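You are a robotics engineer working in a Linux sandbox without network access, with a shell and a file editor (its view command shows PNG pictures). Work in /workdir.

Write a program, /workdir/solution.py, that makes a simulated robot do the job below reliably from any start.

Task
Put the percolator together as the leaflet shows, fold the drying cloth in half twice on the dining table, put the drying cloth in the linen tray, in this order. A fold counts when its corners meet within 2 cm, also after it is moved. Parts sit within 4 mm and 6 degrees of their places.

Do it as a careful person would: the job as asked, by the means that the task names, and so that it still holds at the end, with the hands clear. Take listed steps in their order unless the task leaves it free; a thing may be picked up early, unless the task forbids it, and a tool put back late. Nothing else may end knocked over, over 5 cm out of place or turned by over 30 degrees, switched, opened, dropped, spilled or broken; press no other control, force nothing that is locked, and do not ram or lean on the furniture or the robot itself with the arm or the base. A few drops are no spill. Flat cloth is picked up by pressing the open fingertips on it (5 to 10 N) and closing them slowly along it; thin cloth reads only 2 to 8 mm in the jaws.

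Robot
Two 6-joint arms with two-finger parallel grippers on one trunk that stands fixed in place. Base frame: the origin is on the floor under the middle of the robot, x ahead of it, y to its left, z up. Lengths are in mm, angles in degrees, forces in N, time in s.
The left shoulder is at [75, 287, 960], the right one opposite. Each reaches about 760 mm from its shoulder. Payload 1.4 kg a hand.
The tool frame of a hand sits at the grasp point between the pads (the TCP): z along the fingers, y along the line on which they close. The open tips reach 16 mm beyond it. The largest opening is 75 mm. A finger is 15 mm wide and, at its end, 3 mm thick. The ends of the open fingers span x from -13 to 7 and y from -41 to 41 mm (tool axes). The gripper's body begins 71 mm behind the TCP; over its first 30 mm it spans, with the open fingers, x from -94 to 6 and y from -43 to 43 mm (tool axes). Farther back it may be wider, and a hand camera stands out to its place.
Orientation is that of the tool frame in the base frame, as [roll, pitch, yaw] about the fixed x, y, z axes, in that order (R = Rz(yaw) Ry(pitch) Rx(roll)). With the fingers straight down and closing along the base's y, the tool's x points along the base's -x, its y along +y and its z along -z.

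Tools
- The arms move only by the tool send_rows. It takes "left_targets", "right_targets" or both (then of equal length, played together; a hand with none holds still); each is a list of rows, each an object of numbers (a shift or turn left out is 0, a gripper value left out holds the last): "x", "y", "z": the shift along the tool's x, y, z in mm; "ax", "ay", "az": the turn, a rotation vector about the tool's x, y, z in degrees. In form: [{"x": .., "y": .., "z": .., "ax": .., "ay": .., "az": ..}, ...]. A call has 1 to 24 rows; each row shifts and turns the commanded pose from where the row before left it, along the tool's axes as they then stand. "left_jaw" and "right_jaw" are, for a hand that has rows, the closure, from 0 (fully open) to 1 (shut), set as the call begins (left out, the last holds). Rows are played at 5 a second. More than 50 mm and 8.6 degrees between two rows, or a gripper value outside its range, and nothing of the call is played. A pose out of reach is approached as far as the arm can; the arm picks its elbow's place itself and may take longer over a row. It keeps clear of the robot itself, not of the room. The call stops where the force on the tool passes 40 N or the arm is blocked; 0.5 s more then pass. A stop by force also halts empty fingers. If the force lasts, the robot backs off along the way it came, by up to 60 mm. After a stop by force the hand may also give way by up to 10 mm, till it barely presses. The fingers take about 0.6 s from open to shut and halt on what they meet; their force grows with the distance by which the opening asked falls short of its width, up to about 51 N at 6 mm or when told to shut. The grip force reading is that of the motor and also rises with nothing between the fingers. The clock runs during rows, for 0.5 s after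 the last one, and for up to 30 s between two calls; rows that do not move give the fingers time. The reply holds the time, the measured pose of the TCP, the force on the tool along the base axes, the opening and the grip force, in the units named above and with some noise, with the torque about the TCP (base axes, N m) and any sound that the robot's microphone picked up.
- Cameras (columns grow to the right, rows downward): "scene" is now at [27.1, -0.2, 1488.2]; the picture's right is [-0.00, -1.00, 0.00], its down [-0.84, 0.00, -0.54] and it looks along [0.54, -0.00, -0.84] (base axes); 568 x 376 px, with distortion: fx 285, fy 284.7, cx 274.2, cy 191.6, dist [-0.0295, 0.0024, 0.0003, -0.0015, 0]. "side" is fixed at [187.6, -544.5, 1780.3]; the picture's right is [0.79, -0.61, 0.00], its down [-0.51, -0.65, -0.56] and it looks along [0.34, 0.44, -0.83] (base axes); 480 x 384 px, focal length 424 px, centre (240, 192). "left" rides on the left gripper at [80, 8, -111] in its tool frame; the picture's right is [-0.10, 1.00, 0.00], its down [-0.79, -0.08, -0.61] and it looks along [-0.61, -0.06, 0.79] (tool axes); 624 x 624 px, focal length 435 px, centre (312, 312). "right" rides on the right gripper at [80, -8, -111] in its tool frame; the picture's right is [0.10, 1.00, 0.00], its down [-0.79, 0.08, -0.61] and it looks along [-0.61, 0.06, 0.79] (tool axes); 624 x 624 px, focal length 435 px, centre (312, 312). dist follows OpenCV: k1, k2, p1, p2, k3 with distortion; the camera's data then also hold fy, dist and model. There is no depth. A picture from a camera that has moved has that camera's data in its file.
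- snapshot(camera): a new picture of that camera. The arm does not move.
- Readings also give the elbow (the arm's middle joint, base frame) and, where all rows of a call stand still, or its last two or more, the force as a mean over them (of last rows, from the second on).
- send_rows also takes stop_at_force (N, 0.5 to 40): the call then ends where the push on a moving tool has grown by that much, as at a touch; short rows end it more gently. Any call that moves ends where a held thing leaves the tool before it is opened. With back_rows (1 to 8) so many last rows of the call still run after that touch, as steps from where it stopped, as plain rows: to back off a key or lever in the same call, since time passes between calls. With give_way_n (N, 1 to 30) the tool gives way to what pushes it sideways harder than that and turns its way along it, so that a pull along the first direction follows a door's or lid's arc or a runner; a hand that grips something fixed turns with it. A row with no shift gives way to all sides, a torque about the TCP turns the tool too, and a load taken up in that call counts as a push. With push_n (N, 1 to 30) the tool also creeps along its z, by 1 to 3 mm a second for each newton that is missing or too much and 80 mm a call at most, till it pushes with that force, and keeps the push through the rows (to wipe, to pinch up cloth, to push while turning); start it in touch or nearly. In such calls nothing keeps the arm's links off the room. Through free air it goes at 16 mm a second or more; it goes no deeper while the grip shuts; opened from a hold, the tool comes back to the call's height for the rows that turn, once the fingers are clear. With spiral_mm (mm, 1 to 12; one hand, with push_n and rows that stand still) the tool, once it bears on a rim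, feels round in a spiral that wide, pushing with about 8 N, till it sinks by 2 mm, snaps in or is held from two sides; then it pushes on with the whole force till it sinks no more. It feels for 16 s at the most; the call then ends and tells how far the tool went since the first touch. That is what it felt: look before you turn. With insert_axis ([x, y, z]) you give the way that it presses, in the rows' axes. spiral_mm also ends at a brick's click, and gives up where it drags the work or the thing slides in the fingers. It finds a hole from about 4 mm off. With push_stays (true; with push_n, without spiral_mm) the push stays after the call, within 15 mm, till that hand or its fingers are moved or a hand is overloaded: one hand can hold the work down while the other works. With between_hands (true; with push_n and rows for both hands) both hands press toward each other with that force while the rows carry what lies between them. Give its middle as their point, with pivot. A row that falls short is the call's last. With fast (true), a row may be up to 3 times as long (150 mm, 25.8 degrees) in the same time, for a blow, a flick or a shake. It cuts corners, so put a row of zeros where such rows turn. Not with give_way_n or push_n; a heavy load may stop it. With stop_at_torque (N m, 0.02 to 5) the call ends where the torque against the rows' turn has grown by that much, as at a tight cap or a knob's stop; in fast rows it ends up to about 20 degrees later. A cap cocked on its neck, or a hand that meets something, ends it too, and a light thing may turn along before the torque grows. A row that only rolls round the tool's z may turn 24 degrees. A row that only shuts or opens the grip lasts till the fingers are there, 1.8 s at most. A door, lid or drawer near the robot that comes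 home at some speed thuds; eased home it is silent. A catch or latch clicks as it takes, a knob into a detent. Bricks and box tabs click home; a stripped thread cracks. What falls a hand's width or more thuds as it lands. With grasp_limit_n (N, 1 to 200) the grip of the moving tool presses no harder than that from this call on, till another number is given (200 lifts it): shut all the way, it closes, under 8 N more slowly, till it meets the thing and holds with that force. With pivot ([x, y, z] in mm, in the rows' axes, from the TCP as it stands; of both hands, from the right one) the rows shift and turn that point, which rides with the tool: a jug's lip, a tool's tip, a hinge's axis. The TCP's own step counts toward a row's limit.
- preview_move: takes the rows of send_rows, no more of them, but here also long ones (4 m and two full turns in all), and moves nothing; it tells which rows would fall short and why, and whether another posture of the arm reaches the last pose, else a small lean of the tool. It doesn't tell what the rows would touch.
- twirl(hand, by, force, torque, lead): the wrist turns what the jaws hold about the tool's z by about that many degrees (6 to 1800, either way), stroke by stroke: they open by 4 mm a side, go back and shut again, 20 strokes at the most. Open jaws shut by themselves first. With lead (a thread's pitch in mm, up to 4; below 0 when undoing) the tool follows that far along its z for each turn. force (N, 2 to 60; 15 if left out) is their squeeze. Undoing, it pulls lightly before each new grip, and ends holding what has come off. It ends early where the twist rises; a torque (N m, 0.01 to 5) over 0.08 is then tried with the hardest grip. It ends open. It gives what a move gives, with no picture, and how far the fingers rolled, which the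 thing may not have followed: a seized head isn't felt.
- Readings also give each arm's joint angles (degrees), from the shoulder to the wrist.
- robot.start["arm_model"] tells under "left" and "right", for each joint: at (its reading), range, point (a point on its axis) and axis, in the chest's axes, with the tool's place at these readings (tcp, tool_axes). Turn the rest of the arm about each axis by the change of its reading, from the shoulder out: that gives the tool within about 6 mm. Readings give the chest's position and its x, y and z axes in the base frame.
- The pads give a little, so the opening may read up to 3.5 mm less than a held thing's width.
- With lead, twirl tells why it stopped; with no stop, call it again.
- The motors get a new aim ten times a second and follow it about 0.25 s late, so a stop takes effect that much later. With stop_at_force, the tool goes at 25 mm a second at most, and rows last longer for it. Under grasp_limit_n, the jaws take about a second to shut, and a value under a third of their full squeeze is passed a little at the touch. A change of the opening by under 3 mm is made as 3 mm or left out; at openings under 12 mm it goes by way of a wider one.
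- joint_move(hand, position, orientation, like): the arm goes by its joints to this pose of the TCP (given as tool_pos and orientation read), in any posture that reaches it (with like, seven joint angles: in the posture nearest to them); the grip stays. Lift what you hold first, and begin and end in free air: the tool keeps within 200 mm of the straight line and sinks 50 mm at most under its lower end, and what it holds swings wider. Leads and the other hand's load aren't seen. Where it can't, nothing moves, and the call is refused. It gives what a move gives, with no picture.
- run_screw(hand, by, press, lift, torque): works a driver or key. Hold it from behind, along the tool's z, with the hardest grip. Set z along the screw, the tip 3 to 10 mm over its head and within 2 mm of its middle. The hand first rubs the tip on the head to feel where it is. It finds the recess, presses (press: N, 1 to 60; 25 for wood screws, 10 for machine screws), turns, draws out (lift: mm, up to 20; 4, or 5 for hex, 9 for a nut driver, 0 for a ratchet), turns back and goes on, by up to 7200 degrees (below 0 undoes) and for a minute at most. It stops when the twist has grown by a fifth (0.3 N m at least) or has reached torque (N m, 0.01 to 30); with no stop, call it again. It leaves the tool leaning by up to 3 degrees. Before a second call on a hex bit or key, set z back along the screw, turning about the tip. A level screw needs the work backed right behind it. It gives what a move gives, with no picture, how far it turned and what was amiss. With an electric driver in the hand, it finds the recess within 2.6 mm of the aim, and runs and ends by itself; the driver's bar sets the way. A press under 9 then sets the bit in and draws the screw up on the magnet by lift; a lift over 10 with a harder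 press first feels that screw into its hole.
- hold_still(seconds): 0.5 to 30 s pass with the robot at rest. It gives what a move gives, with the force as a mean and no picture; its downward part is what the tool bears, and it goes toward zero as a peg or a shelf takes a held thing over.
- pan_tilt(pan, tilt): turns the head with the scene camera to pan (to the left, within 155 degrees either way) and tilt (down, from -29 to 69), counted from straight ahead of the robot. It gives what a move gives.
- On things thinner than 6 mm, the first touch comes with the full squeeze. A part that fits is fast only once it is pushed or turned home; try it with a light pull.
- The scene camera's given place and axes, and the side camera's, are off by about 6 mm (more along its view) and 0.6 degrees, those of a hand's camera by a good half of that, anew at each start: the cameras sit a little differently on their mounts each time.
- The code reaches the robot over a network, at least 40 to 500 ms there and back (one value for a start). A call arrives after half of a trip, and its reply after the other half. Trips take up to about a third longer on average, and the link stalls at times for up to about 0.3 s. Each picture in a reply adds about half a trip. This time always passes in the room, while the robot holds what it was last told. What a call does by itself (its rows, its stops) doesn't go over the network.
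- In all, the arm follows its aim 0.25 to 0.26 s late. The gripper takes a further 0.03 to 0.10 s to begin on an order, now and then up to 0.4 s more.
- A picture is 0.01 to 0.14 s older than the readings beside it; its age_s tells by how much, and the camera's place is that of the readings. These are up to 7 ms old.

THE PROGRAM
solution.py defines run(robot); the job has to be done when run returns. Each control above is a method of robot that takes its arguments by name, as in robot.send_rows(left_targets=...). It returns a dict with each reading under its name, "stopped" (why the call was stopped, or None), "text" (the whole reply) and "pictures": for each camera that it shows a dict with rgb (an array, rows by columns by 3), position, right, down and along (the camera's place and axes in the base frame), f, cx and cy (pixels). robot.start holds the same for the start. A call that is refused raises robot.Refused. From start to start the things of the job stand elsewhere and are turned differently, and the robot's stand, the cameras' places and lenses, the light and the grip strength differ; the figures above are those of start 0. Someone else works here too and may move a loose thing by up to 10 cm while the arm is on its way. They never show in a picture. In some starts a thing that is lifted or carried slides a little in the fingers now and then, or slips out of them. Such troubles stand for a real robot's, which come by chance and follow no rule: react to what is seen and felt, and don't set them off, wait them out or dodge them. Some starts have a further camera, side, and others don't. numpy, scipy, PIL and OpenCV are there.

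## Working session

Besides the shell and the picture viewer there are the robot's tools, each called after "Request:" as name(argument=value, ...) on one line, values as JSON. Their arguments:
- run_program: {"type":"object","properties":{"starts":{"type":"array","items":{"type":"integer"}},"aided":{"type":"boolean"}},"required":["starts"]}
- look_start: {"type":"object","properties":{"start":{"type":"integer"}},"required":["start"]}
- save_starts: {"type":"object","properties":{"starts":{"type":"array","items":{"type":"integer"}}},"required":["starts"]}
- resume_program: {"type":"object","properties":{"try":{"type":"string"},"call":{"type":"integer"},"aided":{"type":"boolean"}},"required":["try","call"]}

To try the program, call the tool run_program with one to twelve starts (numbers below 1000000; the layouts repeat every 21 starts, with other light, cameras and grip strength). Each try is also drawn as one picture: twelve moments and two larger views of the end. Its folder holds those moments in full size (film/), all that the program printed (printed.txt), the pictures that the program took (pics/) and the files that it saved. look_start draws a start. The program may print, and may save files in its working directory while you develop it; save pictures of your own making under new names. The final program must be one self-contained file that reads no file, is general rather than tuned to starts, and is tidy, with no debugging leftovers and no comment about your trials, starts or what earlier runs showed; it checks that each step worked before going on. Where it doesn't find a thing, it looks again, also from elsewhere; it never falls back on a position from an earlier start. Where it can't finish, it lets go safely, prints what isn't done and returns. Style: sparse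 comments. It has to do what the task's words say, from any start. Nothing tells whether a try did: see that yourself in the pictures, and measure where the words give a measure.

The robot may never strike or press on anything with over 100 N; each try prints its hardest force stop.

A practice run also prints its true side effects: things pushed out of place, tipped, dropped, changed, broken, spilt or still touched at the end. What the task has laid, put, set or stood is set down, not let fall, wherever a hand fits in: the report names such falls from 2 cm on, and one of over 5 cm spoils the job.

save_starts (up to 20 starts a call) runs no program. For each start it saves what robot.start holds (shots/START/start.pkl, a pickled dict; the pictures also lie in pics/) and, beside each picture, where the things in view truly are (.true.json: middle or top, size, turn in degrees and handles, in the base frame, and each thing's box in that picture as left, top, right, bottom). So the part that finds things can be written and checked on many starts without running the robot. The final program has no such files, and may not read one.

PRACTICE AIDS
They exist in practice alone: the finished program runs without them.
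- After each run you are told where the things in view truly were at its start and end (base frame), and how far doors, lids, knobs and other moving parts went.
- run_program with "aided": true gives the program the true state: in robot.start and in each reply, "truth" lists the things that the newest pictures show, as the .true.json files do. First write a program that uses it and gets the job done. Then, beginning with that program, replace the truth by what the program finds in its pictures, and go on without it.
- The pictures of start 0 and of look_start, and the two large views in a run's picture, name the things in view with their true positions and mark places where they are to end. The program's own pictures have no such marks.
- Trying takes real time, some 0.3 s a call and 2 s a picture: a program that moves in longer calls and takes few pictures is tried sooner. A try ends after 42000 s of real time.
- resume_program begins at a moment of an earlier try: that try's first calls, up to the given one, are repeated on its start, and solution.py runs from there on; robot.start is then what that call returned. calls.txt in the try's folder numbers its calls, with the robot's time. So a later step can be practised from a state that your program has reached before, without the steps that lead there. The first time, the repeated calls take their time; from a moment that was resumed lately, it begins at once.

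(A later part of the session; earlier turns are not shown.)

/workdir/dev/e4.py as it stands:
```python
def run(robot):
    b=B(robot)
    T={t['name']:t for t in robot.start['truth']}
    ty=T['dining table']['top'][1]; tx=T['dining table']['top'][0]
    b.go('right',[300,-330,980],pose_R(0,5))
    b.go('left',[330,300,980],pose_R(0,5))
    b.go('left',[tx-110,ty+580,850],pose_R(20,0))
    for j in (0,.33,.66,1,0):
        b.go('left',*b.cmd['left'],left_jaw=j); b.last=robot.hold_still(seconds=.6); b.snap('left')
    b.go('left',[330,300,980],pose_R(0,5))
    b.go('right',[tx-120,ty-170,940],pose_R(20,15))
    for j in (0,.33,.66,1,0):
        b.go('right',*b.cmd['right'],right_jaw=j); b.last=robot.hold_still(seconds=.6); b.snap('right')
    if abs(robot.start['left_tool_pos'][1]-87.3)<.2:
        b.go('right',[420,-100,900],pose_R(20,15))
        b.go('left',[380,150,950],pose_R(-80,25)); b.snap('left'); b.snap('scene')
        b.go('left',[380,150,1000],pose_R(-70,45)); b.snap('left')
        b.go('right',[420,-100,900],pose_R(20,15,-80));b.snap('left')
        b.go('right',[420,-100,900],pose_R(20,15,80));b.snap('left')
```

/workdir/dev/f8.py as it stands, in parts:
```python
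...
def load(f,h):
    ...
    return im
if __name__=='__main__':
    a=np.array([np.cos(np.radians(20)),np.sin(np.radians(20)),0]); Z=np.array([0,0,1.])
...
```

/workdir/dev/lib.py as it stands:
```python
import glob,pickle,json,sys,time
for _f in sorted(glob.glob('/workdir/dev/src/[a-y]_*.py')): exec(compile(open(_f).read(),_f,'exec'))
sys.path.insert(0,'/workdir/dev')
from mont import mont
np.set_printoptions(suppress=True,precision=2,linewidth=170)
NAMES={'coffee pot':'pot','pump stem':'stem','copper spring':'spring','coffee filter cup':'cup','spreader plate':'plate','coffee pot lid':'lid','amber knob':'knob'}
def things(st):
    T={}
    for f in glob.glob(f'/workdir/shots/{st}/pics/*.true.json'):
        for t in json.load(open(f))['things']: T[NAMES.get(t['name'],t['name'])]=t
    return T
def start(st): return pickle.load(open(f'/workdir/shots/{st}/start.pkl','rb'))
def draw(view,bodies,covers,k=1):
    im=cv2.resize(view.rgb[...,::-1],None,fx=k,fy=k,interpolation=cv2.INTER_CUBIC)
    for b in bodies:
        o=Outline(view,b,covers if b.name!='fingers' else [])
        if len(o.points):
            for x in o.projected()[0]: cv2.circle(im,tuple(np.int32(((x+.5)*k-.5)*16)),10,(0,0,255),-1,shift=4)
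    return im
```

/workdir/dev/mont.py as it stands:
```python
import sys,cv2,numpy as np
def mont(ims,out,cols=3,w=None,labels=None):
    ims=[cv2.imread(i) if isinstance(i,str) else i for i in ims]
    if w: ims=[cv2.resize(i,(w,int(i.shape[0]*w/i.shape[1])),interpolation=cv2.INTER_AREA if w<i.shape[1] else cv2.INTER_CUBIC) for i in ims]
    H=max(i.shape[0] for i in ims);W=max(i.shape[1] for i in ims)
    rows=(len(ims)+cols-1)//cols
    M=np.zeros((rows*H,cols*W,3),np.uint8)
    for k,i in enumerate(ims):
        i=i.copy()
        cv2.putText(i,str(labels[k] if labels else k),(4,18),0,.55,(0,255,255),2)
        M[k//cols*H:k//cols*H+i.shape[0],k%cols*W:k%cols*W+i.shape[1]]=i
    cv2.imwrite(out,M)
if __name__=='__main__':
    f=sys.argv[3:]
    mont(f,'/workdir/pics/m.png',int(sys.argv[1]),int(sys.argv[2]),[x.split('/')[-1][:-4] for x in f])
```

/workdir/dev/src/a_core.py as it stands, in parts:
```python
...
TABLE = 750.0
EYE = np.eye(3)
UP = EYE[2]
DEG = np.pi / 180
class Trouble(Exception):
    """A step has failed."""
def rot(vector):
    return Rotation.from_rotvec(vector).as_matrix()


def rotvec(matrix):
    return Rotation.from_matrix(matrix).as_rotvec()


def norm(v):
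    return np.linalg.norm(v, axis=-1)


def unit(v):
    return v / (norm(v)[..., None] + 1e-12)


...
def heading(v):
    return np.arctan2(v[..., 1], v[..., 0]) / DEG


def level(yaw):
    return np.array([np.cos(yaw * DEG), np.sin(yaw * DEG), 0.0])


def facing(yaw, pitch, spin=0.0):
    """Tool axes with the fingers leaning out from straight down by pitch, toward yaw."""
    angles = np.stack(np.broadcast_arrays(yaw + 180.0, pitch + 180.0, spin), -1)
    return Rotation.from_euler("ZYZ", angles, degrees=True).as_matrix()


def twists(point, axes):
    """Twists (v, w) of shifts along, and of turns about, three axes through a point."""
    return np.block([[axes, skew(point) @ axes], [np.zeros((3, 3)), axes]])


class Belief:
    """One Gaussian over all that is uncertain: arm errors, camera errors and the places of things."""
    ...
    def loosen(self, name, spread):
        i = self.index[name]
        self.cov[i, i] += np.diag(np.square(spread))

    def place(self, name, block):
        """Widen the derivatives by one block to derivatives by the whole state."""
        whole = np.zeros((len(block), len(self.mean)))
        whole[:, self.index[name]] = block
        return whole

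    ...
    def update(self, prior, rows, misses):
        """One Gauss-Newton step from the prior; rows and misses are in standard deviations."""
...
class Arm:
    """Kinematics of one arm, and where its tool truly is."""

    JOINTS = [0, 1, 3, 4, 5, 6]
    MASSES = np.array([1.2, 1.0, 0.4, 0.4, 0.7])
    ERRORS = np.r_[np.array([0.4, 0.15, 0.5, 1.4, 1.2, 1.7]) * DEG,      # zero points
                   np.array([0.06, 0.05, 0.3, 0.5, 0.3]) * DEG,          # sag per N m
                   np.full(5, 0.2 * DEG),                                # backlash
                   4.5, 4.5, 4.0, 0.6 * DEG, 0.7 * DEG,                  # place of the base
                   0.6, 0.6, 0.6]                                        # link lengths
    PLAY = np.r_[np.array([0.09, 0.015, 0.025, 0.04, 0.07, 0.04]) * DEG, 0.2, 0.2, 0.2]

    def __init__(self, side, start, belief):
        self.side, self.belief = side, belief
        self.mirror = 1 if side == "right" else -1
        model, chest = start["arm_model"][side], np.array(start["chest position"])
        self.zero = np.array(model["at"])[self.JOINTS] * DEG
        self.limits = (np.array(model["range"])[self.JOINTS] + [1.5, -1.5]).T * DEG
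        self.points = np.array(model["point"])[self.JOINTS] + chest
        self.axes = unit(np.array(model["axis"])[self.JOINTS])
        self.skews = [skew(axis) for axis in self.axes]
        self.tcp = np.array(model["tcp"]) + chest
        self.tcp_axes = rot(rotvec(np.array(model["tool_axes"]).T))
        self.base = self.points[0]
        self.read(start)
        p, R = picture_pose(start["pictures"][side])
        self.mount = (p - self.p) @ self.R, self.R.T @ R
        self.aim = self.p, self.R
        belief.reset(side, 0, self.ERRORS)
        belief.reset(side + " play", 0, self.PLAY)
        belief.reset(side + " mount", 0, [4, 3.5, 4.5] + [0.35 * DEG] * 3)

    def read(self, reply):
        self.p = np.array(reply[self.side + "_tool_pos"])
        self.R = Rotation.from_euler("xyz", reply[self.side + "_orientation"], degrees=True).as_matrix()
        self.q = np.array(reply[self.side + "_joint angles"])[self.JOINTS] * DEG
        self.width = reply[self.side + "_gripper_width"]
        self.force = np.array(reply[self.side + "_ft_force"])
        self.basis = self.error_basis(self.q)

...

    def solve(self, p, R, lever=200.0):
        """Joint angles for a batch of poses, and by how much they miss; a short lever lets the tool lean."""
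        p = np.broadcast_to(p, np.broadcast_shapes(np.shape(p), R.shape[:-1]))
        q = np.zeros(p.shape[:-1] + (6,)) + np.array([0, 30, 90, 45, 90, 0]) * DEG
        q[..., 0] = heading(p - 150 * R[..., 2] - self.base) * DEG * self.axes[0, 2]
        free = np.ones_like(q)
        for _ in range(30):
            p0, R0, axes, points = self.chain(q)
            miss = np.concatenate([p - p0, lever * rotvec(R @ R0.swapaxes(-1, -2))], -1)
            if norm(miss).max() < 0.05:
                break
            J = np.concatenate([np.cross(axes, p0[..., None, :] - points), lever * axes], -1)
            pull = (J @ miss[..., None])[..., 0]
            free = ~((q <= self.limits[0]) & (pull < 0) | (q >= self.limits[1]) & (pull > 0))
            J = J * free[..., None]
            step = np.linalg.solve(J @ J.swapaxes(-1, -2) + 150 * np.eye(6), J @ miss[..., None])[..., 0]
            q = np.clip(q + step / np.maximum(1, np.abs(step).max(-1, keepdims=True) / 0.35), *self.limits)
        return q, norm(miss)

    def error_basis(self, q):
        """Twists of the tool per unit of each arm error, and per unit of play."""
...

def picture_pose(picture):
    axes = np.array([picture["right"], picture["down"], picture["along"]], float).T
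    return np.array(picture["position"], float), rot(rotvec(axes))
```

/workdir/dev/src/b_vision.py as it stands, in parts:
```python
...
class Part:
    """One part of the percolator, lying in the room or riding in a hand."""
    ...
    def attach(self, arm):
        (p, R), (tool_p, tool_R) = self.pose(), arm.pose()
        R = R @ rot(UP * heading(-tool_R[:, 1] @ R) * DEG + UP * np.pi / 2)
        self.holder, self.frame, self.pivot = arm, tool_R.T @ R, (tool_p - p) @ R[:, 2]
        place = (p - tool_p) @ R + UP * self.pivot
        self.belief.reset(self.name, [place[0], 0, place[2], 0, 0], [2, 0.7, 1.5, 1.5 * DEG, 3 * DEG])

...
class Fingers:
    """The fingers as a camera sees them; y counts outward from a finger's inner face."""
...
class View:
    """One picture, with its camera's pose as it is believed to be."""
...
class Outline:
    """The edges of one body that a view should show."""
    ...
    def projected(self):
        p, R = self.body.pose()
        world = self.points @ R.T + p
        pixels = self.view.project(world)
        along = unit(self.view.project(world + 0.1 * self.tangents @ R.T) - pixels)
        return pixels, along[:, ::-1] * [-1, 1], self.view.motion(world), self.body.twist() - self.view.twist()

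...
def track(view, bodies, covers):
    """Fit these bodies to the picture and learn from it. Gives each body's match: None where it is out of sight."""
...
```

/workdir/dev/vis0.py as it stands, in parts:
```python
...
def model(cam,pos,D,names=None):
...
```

```bash
cd /workdir; python3 - <<'EOF'
f='dev/src/a_core.py'; s=open(f).read()
s=s.replace("np.broadcast_arrays(yaw + 180.0, pitch + 180.0, spin)","np.broadcast_arrays(yaw, 180.0 - pitch, spin)")
a=s.index("    def solve(self, p, R"); b=s.index("def picture_pose")
s=s[:a]+'''    def error_basis(self, p, R, axes, points):
        """Twists of the tool per unit of each arm error, and per unit of play."""
        joints = np.concatenate([np.cross(points, axes), axes], -1)
        centres = np.concatenate([(points[..., 1:3, :] + points[..., 2:4, :]) / 2, points[..., 4:, :],
                                  (p + R @ [-40, 0, -90])[..., None, :]], -2)
        levers = self.MASSES @ centres - self.MASSES.sum(1)[:, None] * points[..., 1:, :]
        torque = -0.00981 * np.cross(axes[..., 1:, :], levers)[..., 2:]
        links = unit(np.diff(points[..., 1:5, :], axis=-2)) @ np.eye(3, 6)
        base = np.broadcast_to(twists(self.base, EYE).T, joints.shape)
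        loaded = joints[..., 1:, :]
        return (np.concatenate([joints, loaded * torque, loaded * np.tanh(torque / 0.05), base[..., :5, :], links], -2),
                np.concatenate([joints, base[..., :3, :]], -2))

    def corrected(self, p, R, basis):
        twist = self.belief[self.side] @ basis[0] + self.belief[self.side + " play"] @ basis[1]
        return p + twist[..., :3] + np.cross(twist[..., 3:], p), rot(twist[..., 3:]) @ R

    def pose(self):
        return self.corrected(self.p, self.R, self.basis)

    def twist(self):
        return self.belief.place(self.side, self.basis[0].T) + self.belief.place(self.side + " play", self.basis[1].T)

    def true_chain(self, q):
        chain = self.chain(q)
        return self.corrected(*chain[:2], self.error_basis(*chain)) + chain[2:]

    def solve(self, p, R, lever=200.0):
        """Joint angles for a batch of true poses, and by how much they miss; a short lever lets the tool lean."""
        p, R = np.broadcast_arrays(np.asarray(p, float)[..., None], R)
        p = p[..., 0]
        q = np.zeros(p.shape[:-1] + (6,)) + np.array([0, 30, 90, 45, 90, 0]) * DEG
        q[..., 0] = heading(p - 150 * R[..., 2] - self.base) * DEG * self.axes[0, 2]
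        for k in range(24):
            p0, R0, axes, points = self.true_chain(q) if k > 5 else self.chain(q)
            miss = np.concatenate([p - p0, lever * rotvec(R @ R0.swapaxes(-1, -2))], -1)[..., None]
            if k > 5 and np.abs(miss).max() < 0.03:
                break
            J = np.concatenate([np.cross(axes, p0[..., None, :] - points), lever * axes], -1)
            pull = (J @ miss)[..., 0]
            J = J * ~((q <= self.limits[0]) & (pull < 0) | (q >= self.limits[1]) & (pull > 0))[..., None]
            step = np.linalg.solve(J @ J.swapaxes(-1, -2) + 100 * np.eye(6), J @ miss)[..., 0]
            q = np.clip(q + step / np.maximum(1, np.abs(step).max(-1, keepdims=True) / 0.35), *self.limits)
        return q, norm(miss[..., 0])

    def reading_for(self, p, R):
        """What the readings say when the tool is truly at these poses."""
        chain = self.chain(self.solve(p, R)[0])
        true_p, true_R = self.corrected(*chain[:2], self.error_basis(*chain))
        return p + chain[0] - true_p, chain[1] @ true_R.swapaxes(-1, -2) @ R


'''+s[b:]
s=s.replace("MASSES = np.array([1.2, 1.0, 0.4, 0.4, 0.7])","MASSES = np.triu(np.tile([1.2, 1.0, 0.4, 0.4, 0.7], (5, 1)))")
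s=s.replace("self.basis = self.error_basis(self.q)","self.basis = self.error_basis(*self.chain(self.q))")
s=s.replace("(np.array(model[\"range\"])[self.JOINTS] + [1.5, -1.5]).T * DEG","(np.array(model[\"range\"])[self.JOINTS] + [[3, -3], [3, -3], [12, -3], [3, -3], [4, -4], [4, -4]]).T * DEG")
s=s.replace("        self.aim = self.p, self.R\n","        self.aim, self.load = (self.p, self.R), None\n")
open(f,'w').write(s)
EOF
cat > dev/src/c_room.py <<'EOF'


def box_distance(points, middle, half, yaw=0.0):
    beyond = np.abs((points - middle) @ rot(UP * yaw * DEG)) - half
    return norm(np.maximum(beyond, 0)) + np.minimum(beyond.max(-1), 0)


def polyline(corners, step):
    corners = np.array(corners, float)
    return np.vstack([np.linspace(a, b, int(norm(b - a) / step) + 2) for a, b in zip(corners, corners[1:])])


SPOUT = polyline([(-52, 0, 39), (-68, 0, 62), (-72, 0, 94), (-86, 0, 108)], 9)
HANDLE = polyline([(51, 0, 100), (74, 0, 100), (82, 0, 90), (80, 0, 47), (72, 0, 36), (52, 0, 29)], 9)


def hand_balls(arm, width):
    """Balls (x, y, z, radius) that outline a hand in its tool frame."""
    balls = []
    for z, side in itertools.product((16, 9, 1, -8, -18, -29, -41, -53, -66), (-1, 1)):
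        thick, far = (np.interp(z, Fingers.DEPTHS, v) for v in (Fingers.THICKNESS, Fingers.FAR_SIDE))
        balls += [(x, side * (width / 2 + y), z, 0) for x, y in
                  ((5.4, 0), (5.4, thick), (far, 0), (far, min(thick, 8)), (far / 2, 0.8 * thick))]
    balls += [(x, y, -76, 10) for x in (-86, -65, -44, -23, -2) for y in (-36, -12, 12, 36)]
    balls += [(x, y, -102, 16) for x in (-80, -44, -8) for y in (-30, 30)]
    balls += [(-44, 0, -125, 36), (-44, 0, -165, 36), (5, 0, -130, 13), (30, 0, -130, 13), (55, 0, -130, 13)]
    return np.array(balls + [(89, -9 * arm.mirror, -123, 21)])


class Room:
    """What stands about, for keeping the arms clear of it."""

    def __init__(self, belief):
        self.parts = {name: Part(name, belief) for name in SHAPES}
        self.arms = {}
        self.pot_yaw, self.leaflet, self.tray, self.wall = 0.0, None, None, 2000.0

    def standing(self):
        return [part for part in self.parts.values() if part.known and not part.holder]

    def distance(self, points, skip=()):
        """From these points to the nearest thing other than the table."""
        gaps = [box_distance(points, [0, 0, 600], [162, 470, 268]), self.wall - points[..., 0]]
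        for part in self.standing():
            if part not in skip:
                p, R = part.pose()
                gaps.append(part.shape.distance((points - p) @ R))
        if self.parts["pot"].known:
            x, y, z = np.moveaxis((points - self.parts["pot"].at()) @ rot(UP * self.pot_yaw * DEG), -1, 0)
            handle = np.hypot(np.maximum(np.abs(x - 66) - 16, 0), np.maximum(np.abs(z - 65) - 36, 0))
            spout = np.hypot(np.maximum(np.abs(x + 69) - 17, 0), np.maximum(np.abs(z - 73) - 35, 0))
            gaps += [np.hypot(handle, y) - 7, np.hypot(spout, y) - 9]
        if self.leaflet:
            foot, yaw, width = self.leaflet
            x, y, z = np.moveaxis((points - foot) @ rot(UP * yaw * DEG), -1, 0)
            board = np.maximum(np.maximum(0.52 * z - 0.85 * x, -x), z - 262)
            gaps.append(np.hypot(np.maximum(board, 0), np.maximum(np.abs(y) - width / 2, 0)) - 5)
        if self.tray and "tray" not in skip:
            middle, yaw, size = self.tray
            gaps.append(box_distance(points, middle, np.r_[size / 2, 30], yaw))
        return np.min(gaps, 0)

    def balls(self, arm, q, width=None, load=True):
        """Centres and radii of the balls that outline an arm and its load, for a batch of joint angles."""
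        p, R, _, joints = arm.true_chain(q)
        balls = hand_balls(arm, arm.width if width is None else width)
        if load and arm.load:
            (tool_p, tool_R), (load_p, load_R) = arm.pose(), arm.load.pose()
            skin = np.vstack([np.c_[r * level(np.arange(0, 360, 45.0)[:, None] * 0)[:0] if False else
                                    r * np.cos(np.arange(8) * np.pi / 4), r * np.sin(np.arange(8) * np.pi / 4), np.full(8, z)]
                              for r, z in arm.load.shape.section if z == 0 or r > 20])
            balls = np.vstack([balls, np.c_[(skin @ load_R.T + load_p - tool_p) @ tool_R, np.zeros(len(skin))]])
        links = np.concatenate([joints[..., 3:5, :], (joints[..., 2:3, :] + 2 * joints[..., 3:4, :]) / 3], -2)
        centres = np.concatenate([balls[:, :3] @ R.swapaxes(-1, -2) + p[..., None, :], links], -2)
        return centres, np.r_[balls[:, 3], 45, 38, 42]

    def clearance(self, arm, q, width=None, skip=(), load=True, table=0.0):
        """Least gap between an arm and all else; the fingers' gap to the table counts as greater by `table`."""
        centres, radii = self.balls(arm, q, width, load)
        gaps = np.minimum(self.distance(centres, skip), centres[..., 2] - TABLE + table * (radii == 0)) - radii
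        other = self.arms["left" if arm.side == "right" else "right"]
        theirs, their_radii = self.balls(other, other.q)
        big, their_big = radii > 15, their_radii > 15
        apart = norm(centres[..., big, None, :] - theirs[their_big]) - radii[big, None] - their_radii[their_big]
        return np.minimum(gaps.min(-1), apart.min((-1, -2)) - 45)

    def route(self, arm, goal, margin=20.0):
        """Joint angles from here to the goal, by way of raised poses where the direct way is not clear."""
        ends, stops = np.array([arm.q, goal]), []
        for q in ends:
            p, R = arm.true_chain(q)[:2]
            inward = unit((arm.base - p) * [1, 1, 0])
            shifts = [up * UP + back * inward for up in (30, 70, 120, 180, 250) for back in (0, 50, 120)]
            stops.append([q] + list(arm.solve(p + np.array(shifts), R, lever=25)[0]))
        allowed = np.minimum(self.clearance(arm, ends) - 0.5, margin)
        tips, known = arm.true_chain(ends)[0], {}

        def leg(a, b):
            if (a, b) not in known:
                first, last = stops[a[0]][a[1]], stops[b[0]][b[1]]
                qs = np.linspace(first, last, int(np.abs(last - first).max() / 0.03) + 2)
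                away = norm(arm.true_chain(qs)[0][:, None] - tips)
                wanted = np.minimum((allowed + 0.25 * np.maximum(away - 25, 0)).min(1), margin)
                known[a, b] = (self.clearance(arm, qs) - wanted).min(), qs
            return known[a, b]

        places = [arm.true_chain(np.array(qs))[0] for qs in stops]
        ways = sorted(itertools.product(range(len(stops[0])), repeat=2), key=lambda w: norm(
            np.diff([tips[0], places[0][w[0]], places[1][w[1]], tips[1]], axis=0)).sum())
        best = -np.inf, None
        for i, j in ways:
            legs, worst = [((0, 0), (0, i)), ((1, j), (1, 0)), ((0, i), (1, j))], np.inf
            for a, b in legs:
                worst = min(worst, leg(a, b)[0]) if worst > best[0] else worst
            if worst > best[0]:
                best = worst, np.vstack([leg(*legs[k])[1] for k in (0, 2, 1)])
            if worst >= 0:
                break
        LOG("route", i, j, round(best[0], 1), allowed)  #D
        if best[0] < -0.8 * margin:
            raise Trouble(f"no clear way for the {arm.side} arm")
        return best[1]
EOF
python3 - <<'EOF'
f='/workdir/dev/src/c_room.py'; s=open(f).read()
a=s.index("            skin = np.vstack"); b=s.index("            balls = np.vstack([balls, np.c_[(skin")
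s=s[:a]+'''            skin = np.array([r * level(yaw) + z * UP for r, z in arm.load.shape.section if z == 0 or r > 20
                             for yaw in range(0, 360, 45)])
'''+s[b:]
open(f,'w').write(s)
EOF
cat > dev/src/d_drive.py <<'EOF'


def between(start, goal, step, turn=7.5):
    """Poses along the straight way to the goal, at most a step and a turn apart."""
    swing = rotvec(goal[1] @ start[1].T)
    count = int(max(norm(goal[0] - start[0]) / step, norm(swing) / DEG / turn)) + 1
    return [(start[0] + (goal[0] - start[0]) * k / count, rot(swing * k / count) @ start[1]) for k in range(1, count + 1)]


class Driver:
    """Moves the arms in true coordinates and takes the pictures."""

    def __init__(self, robot):
        self.robot, self.belief = robot, Belief()
        self.room = Room(self.belief)
        self.room.arms = self.arms = {side: Arm(side, robot.start, self.belief) for side in ("left", "right")}
        self.left, self.right, self.parts = self.arms["left"], self.arms["right"], self.room.parts
        self.fingers = {side: Fingers(arm) for side, arm in self.arms.items()}

    def take(self, reply):
        for arm in self.arms.values():
            arm.read(reply)
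            if reply["stopped"] or norm(arm.aim[0] - arm.p) > 10 or norm(rotvec(arm.aim[1] @ arm.R.T)) > 3 * DEG:
                arm.aim = arm.p, arm.R
        self.reply = reply  #D
        LOG("   t", reply["time"], reply["stopped"] or "", *[(a.side[0], a.pose()[0].round(1), a.force, a.width) for a in self.busy], level=2)  #D
        return reply["stopped"]

    def play(self, paths, rest=1, **options):
        """Send the arms through these poses, given as the readings count; says why they stopped, if they did."""
        count, rows = max(map(len, paths.values())) + rest, {}
        self.busy = list(paths)  #D
        for arm, path in paths.items():
            path = [arm.aim] + list(path)
            path += path[-1:] * (count + 1 - len(path))
            rows[arm] = [(dict(zip(("x", "y", "z", "ax", "ay", "az"),
                                   map(float, np.r_[(b[0] - a[0]) @ a[1], rotvec(a[1].T @ b[1]) / DEG]))), b)
                         for a, b in zip(path, path[1:])]
        for k in range(0, count, 24):
            for arm in rows:
                arm.aim = rows[arm][k:k + 24][-1][1]
            targets = {arm.side + "_targets": [row for row, _ in rows[arm][k:k + 24]] for arm in rows}
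            stopped = self.take(self.robot.send_rows(**targets, **options))
            if stopped:
                return stopped
        return None

    def glide(self, arm, p, R, step=30.0, **options):
        """Straight to a true pose."""
        return self.play({arm: between(arm.aim, arm.reading_for(p, R), step)}, **options)

    def nudge(self, arm, shift, turn=np.zeros(3), step=20.0, **options):
        """Move by this much from where the tool has got to."""
        arm.aim = arm.p, arm.R
        return self.play({arm: between(arm.aim, (arm.p + shift, rot(turn) @ arm.R), step)}, **options)

    def settle(self, arm, p, R, within=1.0, tries=4):
        for _ in range(tries):
            now_p, now_R = arm.pose()
            turn = rotvec(R @ now_R.T)
            if norm(p - now_p) < within and norm(turn) < within * DEG or self.nudge(arm, p - now_p, turn):
                return

    def travel(self, arm, p, R, lever=200.0):
        """To a true pose by a clear way."""
        self.follow(arm, self.room.route(arm, arm.solve(p, R, lever)[0]))

    def follow(self, arm, qs):
        poses, path, step = list(zip(*arm.chain(qs)[:2])), [arm.aim], 32 if arm.load else 45
        for pose, after in zip(poses, poses[1:] + [None]):
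            if after is None or len(between(path[-1], after, step)) > 1:
                path += between(path[-1], pose, step + 3, 8.3)
        stopped = self.play({arm: path[1:]})
        if stopped:
            raise Trouble(f"the {arm.side} arm was stopped on its way: {stopped}")

    def jaws(self, arm, width, rest=3, **options):
        return self.play({arm: []}, rest, **{arm.side + "_jaw": float(np.clip(1 - width / 75, 0, 1))}, **options)

    def view(self, camera):
        picture = self.robot.snapshot(camera=camera)["pictures"][camera]
        return View(picture, camera, self.belief, self.arms.get(camera))

    def covers(self, view):
        return [part for part in self.parts.values() if part.known] + ([self.fingers[view.name]] if view.arm else [])

    def look(self, arm, *names):
        """Fit the named parts, or all, to a new picture of this hand."""
        view = self.view(arm.side)
        parts = [self.parts[name] for name in names or ("pot", "lid", "cup", "plate", "stem", "knob", "spring")]
        matches = track(view, [part for part in parts if part.known], self.covers(view))
        SHOW(self, view, parts, matches)  #D
        return matches

    def calibrate(self, arm, widths=(75, 48, 24)):
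        """Find how the hand's camera sits, from its own fingers."""
        for width in widths:
            if abs(arm.width - width) > 3:
                self.jaws(arm, width, rest=5)
            view = self.view(arm.side)
            match = track(view, [self.fingers[arm.side]], [])
            LOG("calibrate", arm.side, match, self.belief[arm.side + " mount"])  #D
EOF
cat > dev/src/a_debug.py <<'EOF'
np.set_printoptions(suppress=True,precision=2,linewidth=200,legacy='1.25')  #D
_LOG=[None,0]  #D
def LOG(*a,level=1):  #D
    if _LOG[0] is None: _LOG[0]=open('log.txt','a')  #D
    print(*[round(float(x),2) if isinstance(x,(float,np.floating)) else (' '.join(str(y) for y in x) if isinstance(x,tuple) else x) for x in a],file=_LOG[0],flush=True)  #D
def SHOW(job,view,parts,matches):  #D
    im=view.rgb[...,::-1].copy()  #D
    for b in parts:  #D
        if b.known:  #D
            o=Outline(view,b,job.covers(view))  #D
            for x in (o.projected()[0] if len(o.points) else []): cv2.circle(im,tuple(np.int32(x*16)),6,(0,0,255) if (matches.get(b.name) or 0)>MATCH else (255,0,255),-1,shift=4)  #D
    _LOG[1]+=1; cv2.imwrite(f'v{_LOG[1]:03d}.jpg',im,[1,92])  #D
    LOG(f'  v{_LOG[1]}',view.name,' '.join(f'{k}:{v:.2f}' for k,v in matches.items() if v is not None))  #D
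EOF
cat > dev/build.py <<'EOF'
import glob,sys,re
fs=sorted(glob.glob('/workdir/dev/src/[a-y]_*.py')); final='final' in sys.argv
s=''.join(open(f).read() for f in fs)+''.join(open(f).read() for f in sys.argv[1:] if f!='final')
if final: s=''.join(l for l in s.splitlines(True) if not l.rstrip().endswith('#D'))
compile(s,'solution.py','exec'); open('/workdir/solution.py','w').write(s); print(len(s.splitlines()),'lines')
EOF
cd dev; python3 t1.py 2>&1 | tail -8
```

```text
  .   .   .   .   .  97   .   .   .   .   .   .
 60  86  63  86  83  89  73  91  81  82  85  79
  .   .   .  90   .   .   .   .   .   .  68   .
 81   .   .   .   .   .  91  76   .  70   .   .[[ 1.6  0.5 -0.1 -0.8 -0.4  0.4 -0.1]
 [-1.5 -2.6 -3.  -2.4 -1.6 -2.9 -2.2]] 1.9
19 fingers {'fingers': 0.9580957} [-5.2  -3.67  3.93] [-0.46 -0.56 -0.  ] [0.18 0.56 0.18]
[[ 0.2 -1.2 -0.6 -1.9 -2.  -1.2 -2.5]
 [ 1.4  0.6  1.3  0.2  0.4  0.3 -0. ]] 1.7
```

```bash
cd /workdir; cat > dev/src/f_assemble.py <<'EOF'


# Per part: height of the fingertips on it, its width there, and the heights above the table of its foot
# where it meets what takes it and where it is seated.
STEPS = {
    "stem": (106.0, 9.6, 114.6, 3.0),
    "spring": (6.0, 17.2, 134.0, 53.4),
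    "cup": (27.0, 58.0, 134.0, 73.4),
    "plate": (5.5, 22.0, 134.0, 113.3),
    "lid": (35.0, 29.0, 114.6, 107.6),
    "knob": (10.5, 29.7, 153.4, 145.3),
}
PITCHES = np.arange(0.0, 60.0, 5.0)
SWINGS = np.arange(-100.0, 101.0, 10.0)


def grip_place(name, foot, R):
    return foot + STEPS[name][0] * UP - 15 * R[..., 2]


class Assembler(Driver):
    def stances(self, name, foot, lifts, width, wanted):
        """For every pitch: the cost, yaw and gap of the best stance to hold a part on a plumb line over foot."""
        arm = self.right
        yaws = heading(foot - arm.base) + SWINGS
        R = facing(yaws, PITCHES[:, None])
        q, miss = arm.solve(grip_place(name, foot + np.reshape(lifts, (-1, 1, 1, 1)) * UP, R), R)
        gap = self.room.clearance(arm, q, width, load=False, table=20).min(0)
        cramped = np.maximum(6 - np.minimum(q - arm.limits[0], arm.limits[1] - q).min((0, -1)) / DEG, 0)
        cost = (30 * np.square(np.maximum(1 - gap / wanted, 0)) + 100 * (gap < 0) + 200 * (miss.max(0) > 0.5)
                + 0.5 * cramped + 0.05 * np.abs(SWINGS))
        best, rows = cost.argmin(1), np.arange(len(PITCHES))
        return cost[rows, best], yaws[best], gap[rows, best]

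    def pick_stances(self, name, foot):
        return self.stances(name, foot, (0, 15, 40), min(STEPS[name][1] + 26, 75), 12)

    def fit_stances(self, name):
        _, width, entry, seat = STEPS[name]
        return self.stances(name, self.parts["pot"].at(), (seat + 10 * (name == "spring"), entry, max(entry, 134) + 22),
                            width + 5, 6)
EOF
cat > dev/t2.py <<'EOF'
from lib import *
def LOG(*a,**k): pass
import lib; lib.LOG=LOG
class Fake:
    def __init__(s,st): s.start=start(st)
LF={}
def setup(st):
    j=Assembler(Fake(st)); T=things(st)
    for n,p in j.parts.items(): p.put(np.r_[T[n]['centre'][:2],750],1) if n in T else p.put([624,-312,750],1)
    j.room.pot_yaw=T['pot']['yaw']; t=T['dining table']['top']; j.room.wall=t[0]+300
    j.room.leaflet=(np.array([t[0]+95,t[1],750]),0,520)
    j.left.q=j.left.solve([250,450,1000],facing(30,0))[0]
    return j
if __name__=='__main__':
  for st in range(21):
    j=setup(st); o=f'{st:2d} '; t=time.time()
    for n in STEPS:
        a=j.pick_stances(n,j.parts[n].at()); j.parts[n].known=False; b=j.fit_stances(n)
        c=a[0]+b[0]+.25*PITCHES; k=c.argmin()
        if c[k]<25 and PITCHES[k]<=35: o+=f'{n[:4]} p{PITCHES[k]:.0f} y{a[1][k]:.0f}/{b[1][k]:.0f} g{a[2][k]:.0f}/{b[2][k]:.0f} | '
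        else: k=(a[0]+.25*PITCHES).argmin(); o+=f'{n[:4].upper()} P{PITCHES[k]:.0f} y{a[1][k]:.0f} g{a[2][k]:.0f} c{a[0][k]:.0f} (b{b[0].min():.0f})| '
        j.parts[n].put(j.parts['pot'].at()+UP*STEPS[n][3],1)
    print(o,round(time.time()-t,1))
EOF
cd dev; python3 t2.py
```

```text
Traceback (most recent call last):
  File "/workdir/dev/t2.py", line 18, in <module>
    a=j.pick_stances(n,j.parts[n].at()); j.parts[n].known=False; b=j.fit_stances(n)
  File "/workdir/dev/src/f_assemble.py", line 36, in pick_stances
    return self.stances(name, foot, (0, 15, 40), min(STEPS[name][1] + 26, 75), 12)
           ~~~~~~~~~~~~^^^^^^^^^^^^^^^^^^^^^^^^^^^^^^^^^^^^^^^^^^^^^^^^^^^^^^^^^^^
  File "/workdir/dev/src/f_assemble.py", line 26, in stances
    R = facing(yaws, PITCHES[:, None])
  File "/workdir/dev/src/a_core.py", line 50, in facing
    return Rotation.from_euler("ZYZ", angles, degrees=True).as_matrix()
           ~~~~~~~~~~~~~~~~~~~^^^^^^^^^^^^^^^^^^^^^^^^^^^^^
  File "scipy/spatial/transform/_rotation.pyx", line 1428, in scipy.spatial.transform._rotation.Rotation.from_euler
  File "scipy/spatial/transform/_rotation.pyx", line 541, in scipy.spatial.transform._rotation._format_angles
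ValueError: Expected `angles` to be at most 2-dimensional with width equal to number of axes specified, got (12, 21, 3) for shape
```

```bash
cd /workdir; python3 - <<'EOF'
f='dev/src/a_core.py'; s=open(f).read()
s=s.replace('''    return Rotation.from_rotvec(vector).as_matrix()
''','''    return Rotation.from_rotvec(np.reshape(vector, (-1, 3))).as_matrix().reshape(np.shape(vector) + (3,))
''')
s=s.replace('''    return Rotation.from_matrix(matrix).as_rotvec()
''','''    return Rotation.from_matrix(np.reshape(matrix, (-1, 3, 3))).as_rotvec().reshape(np.shape(matrix)[:-1])
''')
a=s.index("    angles = np.stack(np.broadcast_arrays(yaw"); b=s.index("def twists")
s=s[:a]+'''    turns = [rot(np.multiply.outer(angle, axis) * DEG) for angle, axis in ((yaw, UP), (180.0 - pitch, EYE[1]), (spin, UP))]
    return turns[0] @ turns[1] @ turns[2]


'''+s[b:]
open(f,'w').write(s)
EOF
cd dev; python3 t2.py
```

```text
 0 stem p25 y-13/6 g14/28 | SPRI P50 y-13 g-5 c161 (b0)| cup p15 y-6/6 g9/6 | PLAT P0 y11 g2 c22 (b0)| lid p30 y-11/6 g7/14 | knob p15 y-6/6 g11/4 |  2.0
 1 stem p20 y-15/6 g14/29 | spri p25 y4/6 g13/4 | cup p10 y-7/6 g9/5 | PLAT P0 y25 g2 c22 (b0)| LID P40 y-1 g6 c7 (b0)| knob p10 y-11/6 g14/4 |  1.9
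 2 stem p15 y-20/5 g14/29 | spri p25 y-6/5 g13/4 | cup p10 y-36/5 g8/5 | plat p0 y21/5 g2/9 | lid p5 y-14/5 g8/15 | knob p0 y-12/5 g9/4 |  1.8
 3 stem p15 y-7/13 g14/29 | spri p10 y39/13 g13/7 | cup p10 y-11/13 g9/5 | plat p0 y34/13 g2/9 | lid p20 y3/13 g7/14 | knob p5 y-13/13 g14/4 |  2.1
 4 stem p15 y-12/3 g14/29 | spri p10 y-44/3 g13/7 | cup p10 y-22/3 g9/5 | plat p0 y16/3 g2/9 | lid p30 y-2/3 g7/14 | KNOB P40 y67 g-0 c133 (b4)|  2.2
 5 stem p15 y-9/13 g14/29 | spri p10 y-9/13 g13/7 | cup p10 y-8/13 g9/5 | plat p0 y-32/13 g2/9 | LID P50 y26 g6 c9 (b0)| KNOB P25 y7 g-5 c161 (b4)|  2.2
 6 stem p20 y-13/9 g14/29 | spri p5 y-44/9 g8/2 | cup p10 y-16/9 g9/5 | PLAT P0 y37 g2 c23 (b0)| lid p25 y-8/9 g7/14 | knob p5 y-1/9 g11/4 |  2.0
 7 stem p20 y-12/8 g14/29 | SPRI P0 y-44 g13 c2 (b0)| cup p10 y-27/8 g9/5 | PLAT P0 y25 g2 c22 (b0)| lid p35 y-4/8 g6/13 | knob p10 y-10/8 g14/4 |  2.1
 8 stem p20 y-16/1 g14/29 | SPRI P40 y69 g10 c4 (b0)| cup p10 y-25/1 g9/5 | PLAT P0 y86 g2 c26 (b0)| LID P50 y-10 g6 c8 (b0)| knob p5 y-11/1 g14/4 |  2.2
 9 stem p15 y-12/10 g14/29 | SPRI P40 y-27 g13 c1 (b0)| CUP P50 y63 g8 c6 (b0)| plat p0 y-8/10 g2/9 | lid p5 y-10/10 g8/15 | knob p5 y-16/10 g14/4 |  2.4
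10 stem p15 y-1/20 g14/29 | spri p20 y23/20 g13/7 | cup p10 y0/20 g9/5 | plat p0 y36/20 g2/9 | LID P40 y4 g6 c7 (b0)| knob p5 y16/20 g11/4 |  2.0
11 stem p10 y-22/-3 g14/27 | spri p10 y-43/-3 g6/7 | cup p10 y-40/-3 g9/5 | plat p0 y13/-3 g2/9 | lid p15 y-12/-3 g8/14 | knob p0 y-38/-3 g12/4 |  2.5
12 stem p20 y-0/20 g14/29 | SPRI P50 y77 g5 c13 (b0)| cup p10 y-1/20 g8/5 | plat p0 y38/20 g2/9 | LID P40 y10 g6 c7 (b0)| knob p5 y74/20 g14/4 |  2.2
13 stem p15 y-29/-10 g14/29 | spri p20 y47/-10 g10/7 | cup p10 y-43/-10 g9/5 | PLAT P0 y59 g2 c25 (b0)| LID P40 y-13 g6 c7 (b0)| knob p0 y-31/-10 g13/4 |  2.1
14 stem p15 y-11/5 g14/29 | spri p5 y45/5 g11/2 | cup p10 y-31/5 g9/5 | plat p0 y51/5 g2/9 | lid p35 y-11/5 g6/13 | knob p5 y-21/5 g13/4 |  2.0
15 STEM P40 y-7 g14 c0 (b0)| spri p10 y14/-8 g13/7 | cup p10 y-36/-8 g9/5 | plat p0 y37/-8 g2/9 | lid p20 y-21/-8 g7/14 | knob p0 y-27/-8 g13/4 |  2.1
16 stem p20 y-19/1 g14/29 | SPRI P30 y32 g5 c13 (b0)| cup p10 y-28/1 g9/5 | PLAT P0 y17 g2 c22 (b0)| LID P55 y-4 g5 c9 (b0)| knob p5 y-30/1 g14/4 |  2.0
17 stem p20 y-12/7 g14/29 | SPRI P30 y38 g-0 c133 (b0)| cup p10 y-13/7 g9/5 | PLAT P0 y102 g2 c26 (b0)| lid p25 y-8/7 g7/14 | knob p10 y-11/7 g14/4 |  1.9
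18 stem p15 y-19/-4 g14/29 | spri p10 y12/-4 g13/7 | cup p10 y-36/-4 g9/5 | plat p0 y22/-4 g2/9 | lid p25 y-8/-4 g7/14 | knob p0 y-23/-4 g13/4 |  2.0
19 stem p25 y-27/-5 g14/28 | spri p25 y11/-5 g13/4 | cup p15 y-41/-5 g9/6 | PLAT P0 y-1 g2 c22 (b0)| lid p30 y-19/-5 g7/14 | knob p15 y-24/-5 g14/4 |  2.0
20 stem p20 y-21/-3 g14/29 | spri p10 y8/-3 g13/7 | cup p10 y-25/-3 g9/5 | PLAT P0 y8 g2 c22 (b0)| LID P45 y6 g6 c8 (b0)| knob p5 y-42/-3 g14/4 |  2.0
```

```bash
cd /workdir; python3 - <<'EOF'
f='dev/src/f_assemble.py'; s=open(f).read()
s=s.replace("def stances(self, name, foot, lifts, width, wanted):","def stances(self, name, foot, lifts, width, wanted, skip):")
s=s.replace("self.room.clearance(arm, q, width, load=False, table=20)","self.room.clearance(arm, q, width, skip, load=False, table=20)")
s=s.replace("min(STEPS[name][1] + 26, 75), 12)","min(STEPS[name][1] + 26, 75), 12, [self.parts[name]])")
s=s.replace("width + 5, 6)","width + 5, 6, [part for part in self.parts.values() if part.name != \"pot\"])")
s+='''
    def pick(self, name, yaw, pitch):
        arm, part, R = self.right, self.parts[name], facing(yaw, pitch)
        width = STEPS[name][1]
        self.jaws(arm, min(width + 26, 75))
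        self.travel(arm, grip_place(name, part.at() + 42 * UP, R), R)
        self.look(arm)
        self.glide(arm, grip_place(name, part.at() + 14 * UP, R), R, 15)
        self.look(arm)
        self.glide(arm, grip_place(name, part.at(), R), R, 10)
        self.settle(arm, grip_place(name, part.at(), R), R)
        self.look(arm, name)
        LOG("miss", (arm.pose()[0] - grip_place(name, part.at(), R)) @ rot(UP * yaw * DEG))  #D
        self.jaws(arm, 0, rest=8, grasp_limit_n=25)
        LOG("width", arm.width, self.reply["right_grip_force"])  #D
        part.attach(arm)
        arm.load = part
        LOG("in hand", self.belief[name][:3], self.belief[name][3:] / DEG, part.pivot)  #D
        self.nudge(arm, 30 * UP)
        self.look(arm, name)
        LOG("in hand", self.belief[name][:3], self.belief[name][3:] / DEG)  #D

    def goal(self, name, height):
        """Where on the axis of what takes this part its foot would be at this height over the table."""
        taker = self.parts["pot" if name in ("stem", "lid") else "lid" if name == "knob" else "stem"]
        p, R = taker.pose()
        return p + R[:, 2] * (TABLE + height - p[2]), R[:, 2]

    def steer(self, part, height, step=20.0, **options):
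        """Bring the held part onto that axis."""
        (foot, R), (goal, axis), tool = part.pose(), self.goal(part.name, height), self.right.pose()[0]
        turn = np.cross(R[:, 2], axis)
        turn *= norm(turn) > 0.7 * DEG
        return self.nudge(self.right, goal + rot(turn) @ (tool - foot) - tool, turn, step, **options)

    def offset(self, part):
        foot = part.at()
        return (foot - self.goal(part.name, foot[2] - TABLE)[0])[:2], foot[2] - TABLE

    def check(self, name):
        part = self.parts[name]
        self.belief.loosen(name, [0.15, 0.1, 0.15, 0.2 * DEG, 0.3 * DEG])
        names = {"stem": ("pot",), "lid": ("pot", "plate"), "knob": ("pot", "lid")}.get(name, ("pot", "stem"))
        matches = self.look(self.right, name, *names)
        LOG("   off", *self.offset(part), "tilt", part.pose()[1][:2, 2] / DEG, "F", self.right.force, "hand", self.belief[name][:3], self.belief[name][3:] / DEG, "rod", (self.parts["stem"].at(131) - self.parts["pot"].at()))  #D
        return matches

    def fit(self, name, yaw, pitch):
        arm, part, R = self.right, self.parts[name], facing(yaw, pitch)
        _, width, entry, seat = STEPS[name]
        top = max(entry, 134) + 24
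        self.travel(arm, grip_place(name, self.parts["pot"].at(top), R), R)
        self.check(name)
        self.steer(part, top - 4)
        self.check(name)
        for k in range(10):
            self.steer(part, entry + 3)
            self.check(name)
            if norm(self.offset(part)[0]) < 0.4 and self.offset(part)[1] < entry + 4.5:
                break
        for k in range(4):
            self.nudge(arm, -3 * UP, step=2)
            self.check(name)
        if self.offset(part)[1] > entry - 3:
            self.jaws(arm, 0, rest=5, push_n=6, spiral_mm=3, insert_axis=list(map(float, -UP @ arm.pose()[1])))
            LOG(self.reply["text"][-400:])
            self.check(name)
        for k in range(12):
            height = self.offset(part)[1]
            if height < seat + 0.7 or arm.force[2] > 7:
                break
            self.nudge(arm, -min(height - seat + 1, 15) * UP - np.r_[self.offset(part)[0], 0] * (name in ("stem", "lid")), step=5, stop_at_force=8)
            self.check(name)
        self.jaws(arm, width + 6, rest=5)
        arm.load = None
        part.put(self.goal(name, seat)[0] if name != "stem" else np.r_[part.at()[:2], TABLE + seat], 1.0, 1.0, 1.0 if name != "stem" else 0.2)
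        self.nudge(arm, (top - seat) * UP)
        self.look(arm, "pot", name)
        LOG("seated", part.at() - self.parts["pot"].at(), part.pose()[1][:2, 2] / DEG)
'''
open(f,'w').write(s)
EOF
cat > dev/x_aid.py <<'EOF'

NAMES={'coffee pot':'pot','pump stem':'stem','copper spring':'spring','coffee filter cup':'cup','spreader plate':'plate','coffee pot lid':'lid','amber knob':'knob'}
def truth(robot,cams=('scene',)):
    T={}
    for c in cams: T.update({NAMES.get(t['name'],t['name']):t for t in robot.snapshot(camera=c)['truth']})
    return T
def aided(j,robot):
    T={NAMES.get(t['name'],t['name']):t for t in robot.start['truth']}
    for n,p in j.parts.items():
        if n in T: p.put(np.r_[T[n]['centre'][:2],750],1.5)
    j.room.pot_yaw=T['pot']['yaw']; t=T['dining table']['top']; j.room.wall=t[0]+300
    j.room.leaflet=(np.array([t[0]+95,t[1],750]),0,500)
    return T
EOF
cat > dev/x1.py <<'EOF'
def run(robot):
    j=Assembler(robot); aided(j,robot)
    j.travel(j.left,np.array([250,430,1000.]),facing(30,5))
    j.calibrate(j.right,(75,24,48))
    for p,yaw in(([230,-380,1000],0),([300,-240,1000],-15)):
        j.travel(j.right,np.array(p,float),facing(yaw,10)); j.look(j.right)
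    for n in STEPS:
        LOG('=====',n)
        a=j.pick_stances(n,j.parts[n].at()); b=j.fit_stances(n); k=(a[0]+b[0]+.25*PITCHES).argmin()
        LOG(PITCHES[k],a[1][k],b[1][k],a[2][k],b[2][k])
        j.pick(n,a[1][k],PITCHES[k]); j.fit(n,b[1][k],PITCHES[k])
        LOG('truth',{k:(np.array(v['centre']),v.get('tilt')) for k,v in truth(robot,('right',)).items() if k in('pot',n)})
EOF
python3 dev/build.py dev/x_aid.py dev/x1.py
```

```text
905 lines
```

Request:
run_program(starts=[3], aided=true)

```text
start 3: the program ran to its end; ended at 378 s after 349 calls; force stops 0; side effects: none; picture: runs/008_start3/film.png
truly, at the start (base frame, mm): coffee pot middle [438.0, -211.0, 807.0], turned -1.0 degrees; pump stem middle [419.0, -343.0, 815.0], turned 17.0 degrees; copper spring middle [367.0, -132.0, 760.0], turned 58.0 degrees; coffee filter cup middle [307.0, -347.0, 770.0], turned -134.0 degrees; spreader plate middle [263.0, -163.0, 757.0], turned 56.0 degrees; coffee pot lid middle [620.0, -271.0, 773.0], turned -24.0 degrees; amber knob middle [297.0, -271.0, 765.0], turned -108.0 degrees; drying cloth middle [425.0, 91.0, 751.0], its own corners [[276.0, -114.0, 751.0], [558.0, -116.0, 751.0], [567.0, 287.0, 751.0], [285.0, 289.0, 751.0]], 100% lying open; dining table top [521.0, 80.0, 750.0], turned -90.0 degrees; linen tray top [541.0, 474.0, 757.0], turned -89.0 degrees
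truly, at the end (base frame, mm): coffee pot middle [439.0, -209.0, 807.0], turned 1.0 degrees; pump stem middle [441.0, -208.0, 819.0], turned 38.0 degrees; copper spring middle [442.0, -208.0, 815.0], turned 40.0 degrees; coffee filter cup middle [441.0, -207.0, 845.0], turned -110.0 degrees; spreader plate middle [440.0, -207.0, 872.0], turned 35.0 degrees; coffee pot lid middle [441.0, -209.0, 881.0], turned -12.0 degrees; amber knob middle [441.0, -209.0, 910.0], turned -83.0 degrees; drying cloth middle [425.0, 91.0, 751.0], its own corners [[276.0, -114.0, 751.0], [558.0, -116.0, 751.0], [567.0, 287.0, 751.0], [285.0, 289.0, 751.0]], 100% lying open; dining table top [521.0, 80.0, 750.0], turned -90.0 degrees; linen tray top [541.0, 474.0, 757.0], turned -89.0 degrees; leaflet middle [714.0, 36.0, 883.0], turned -88.0 degrees; linen tray middle [541.0, 474.0, 765.0], turned -89.0 degrees
```

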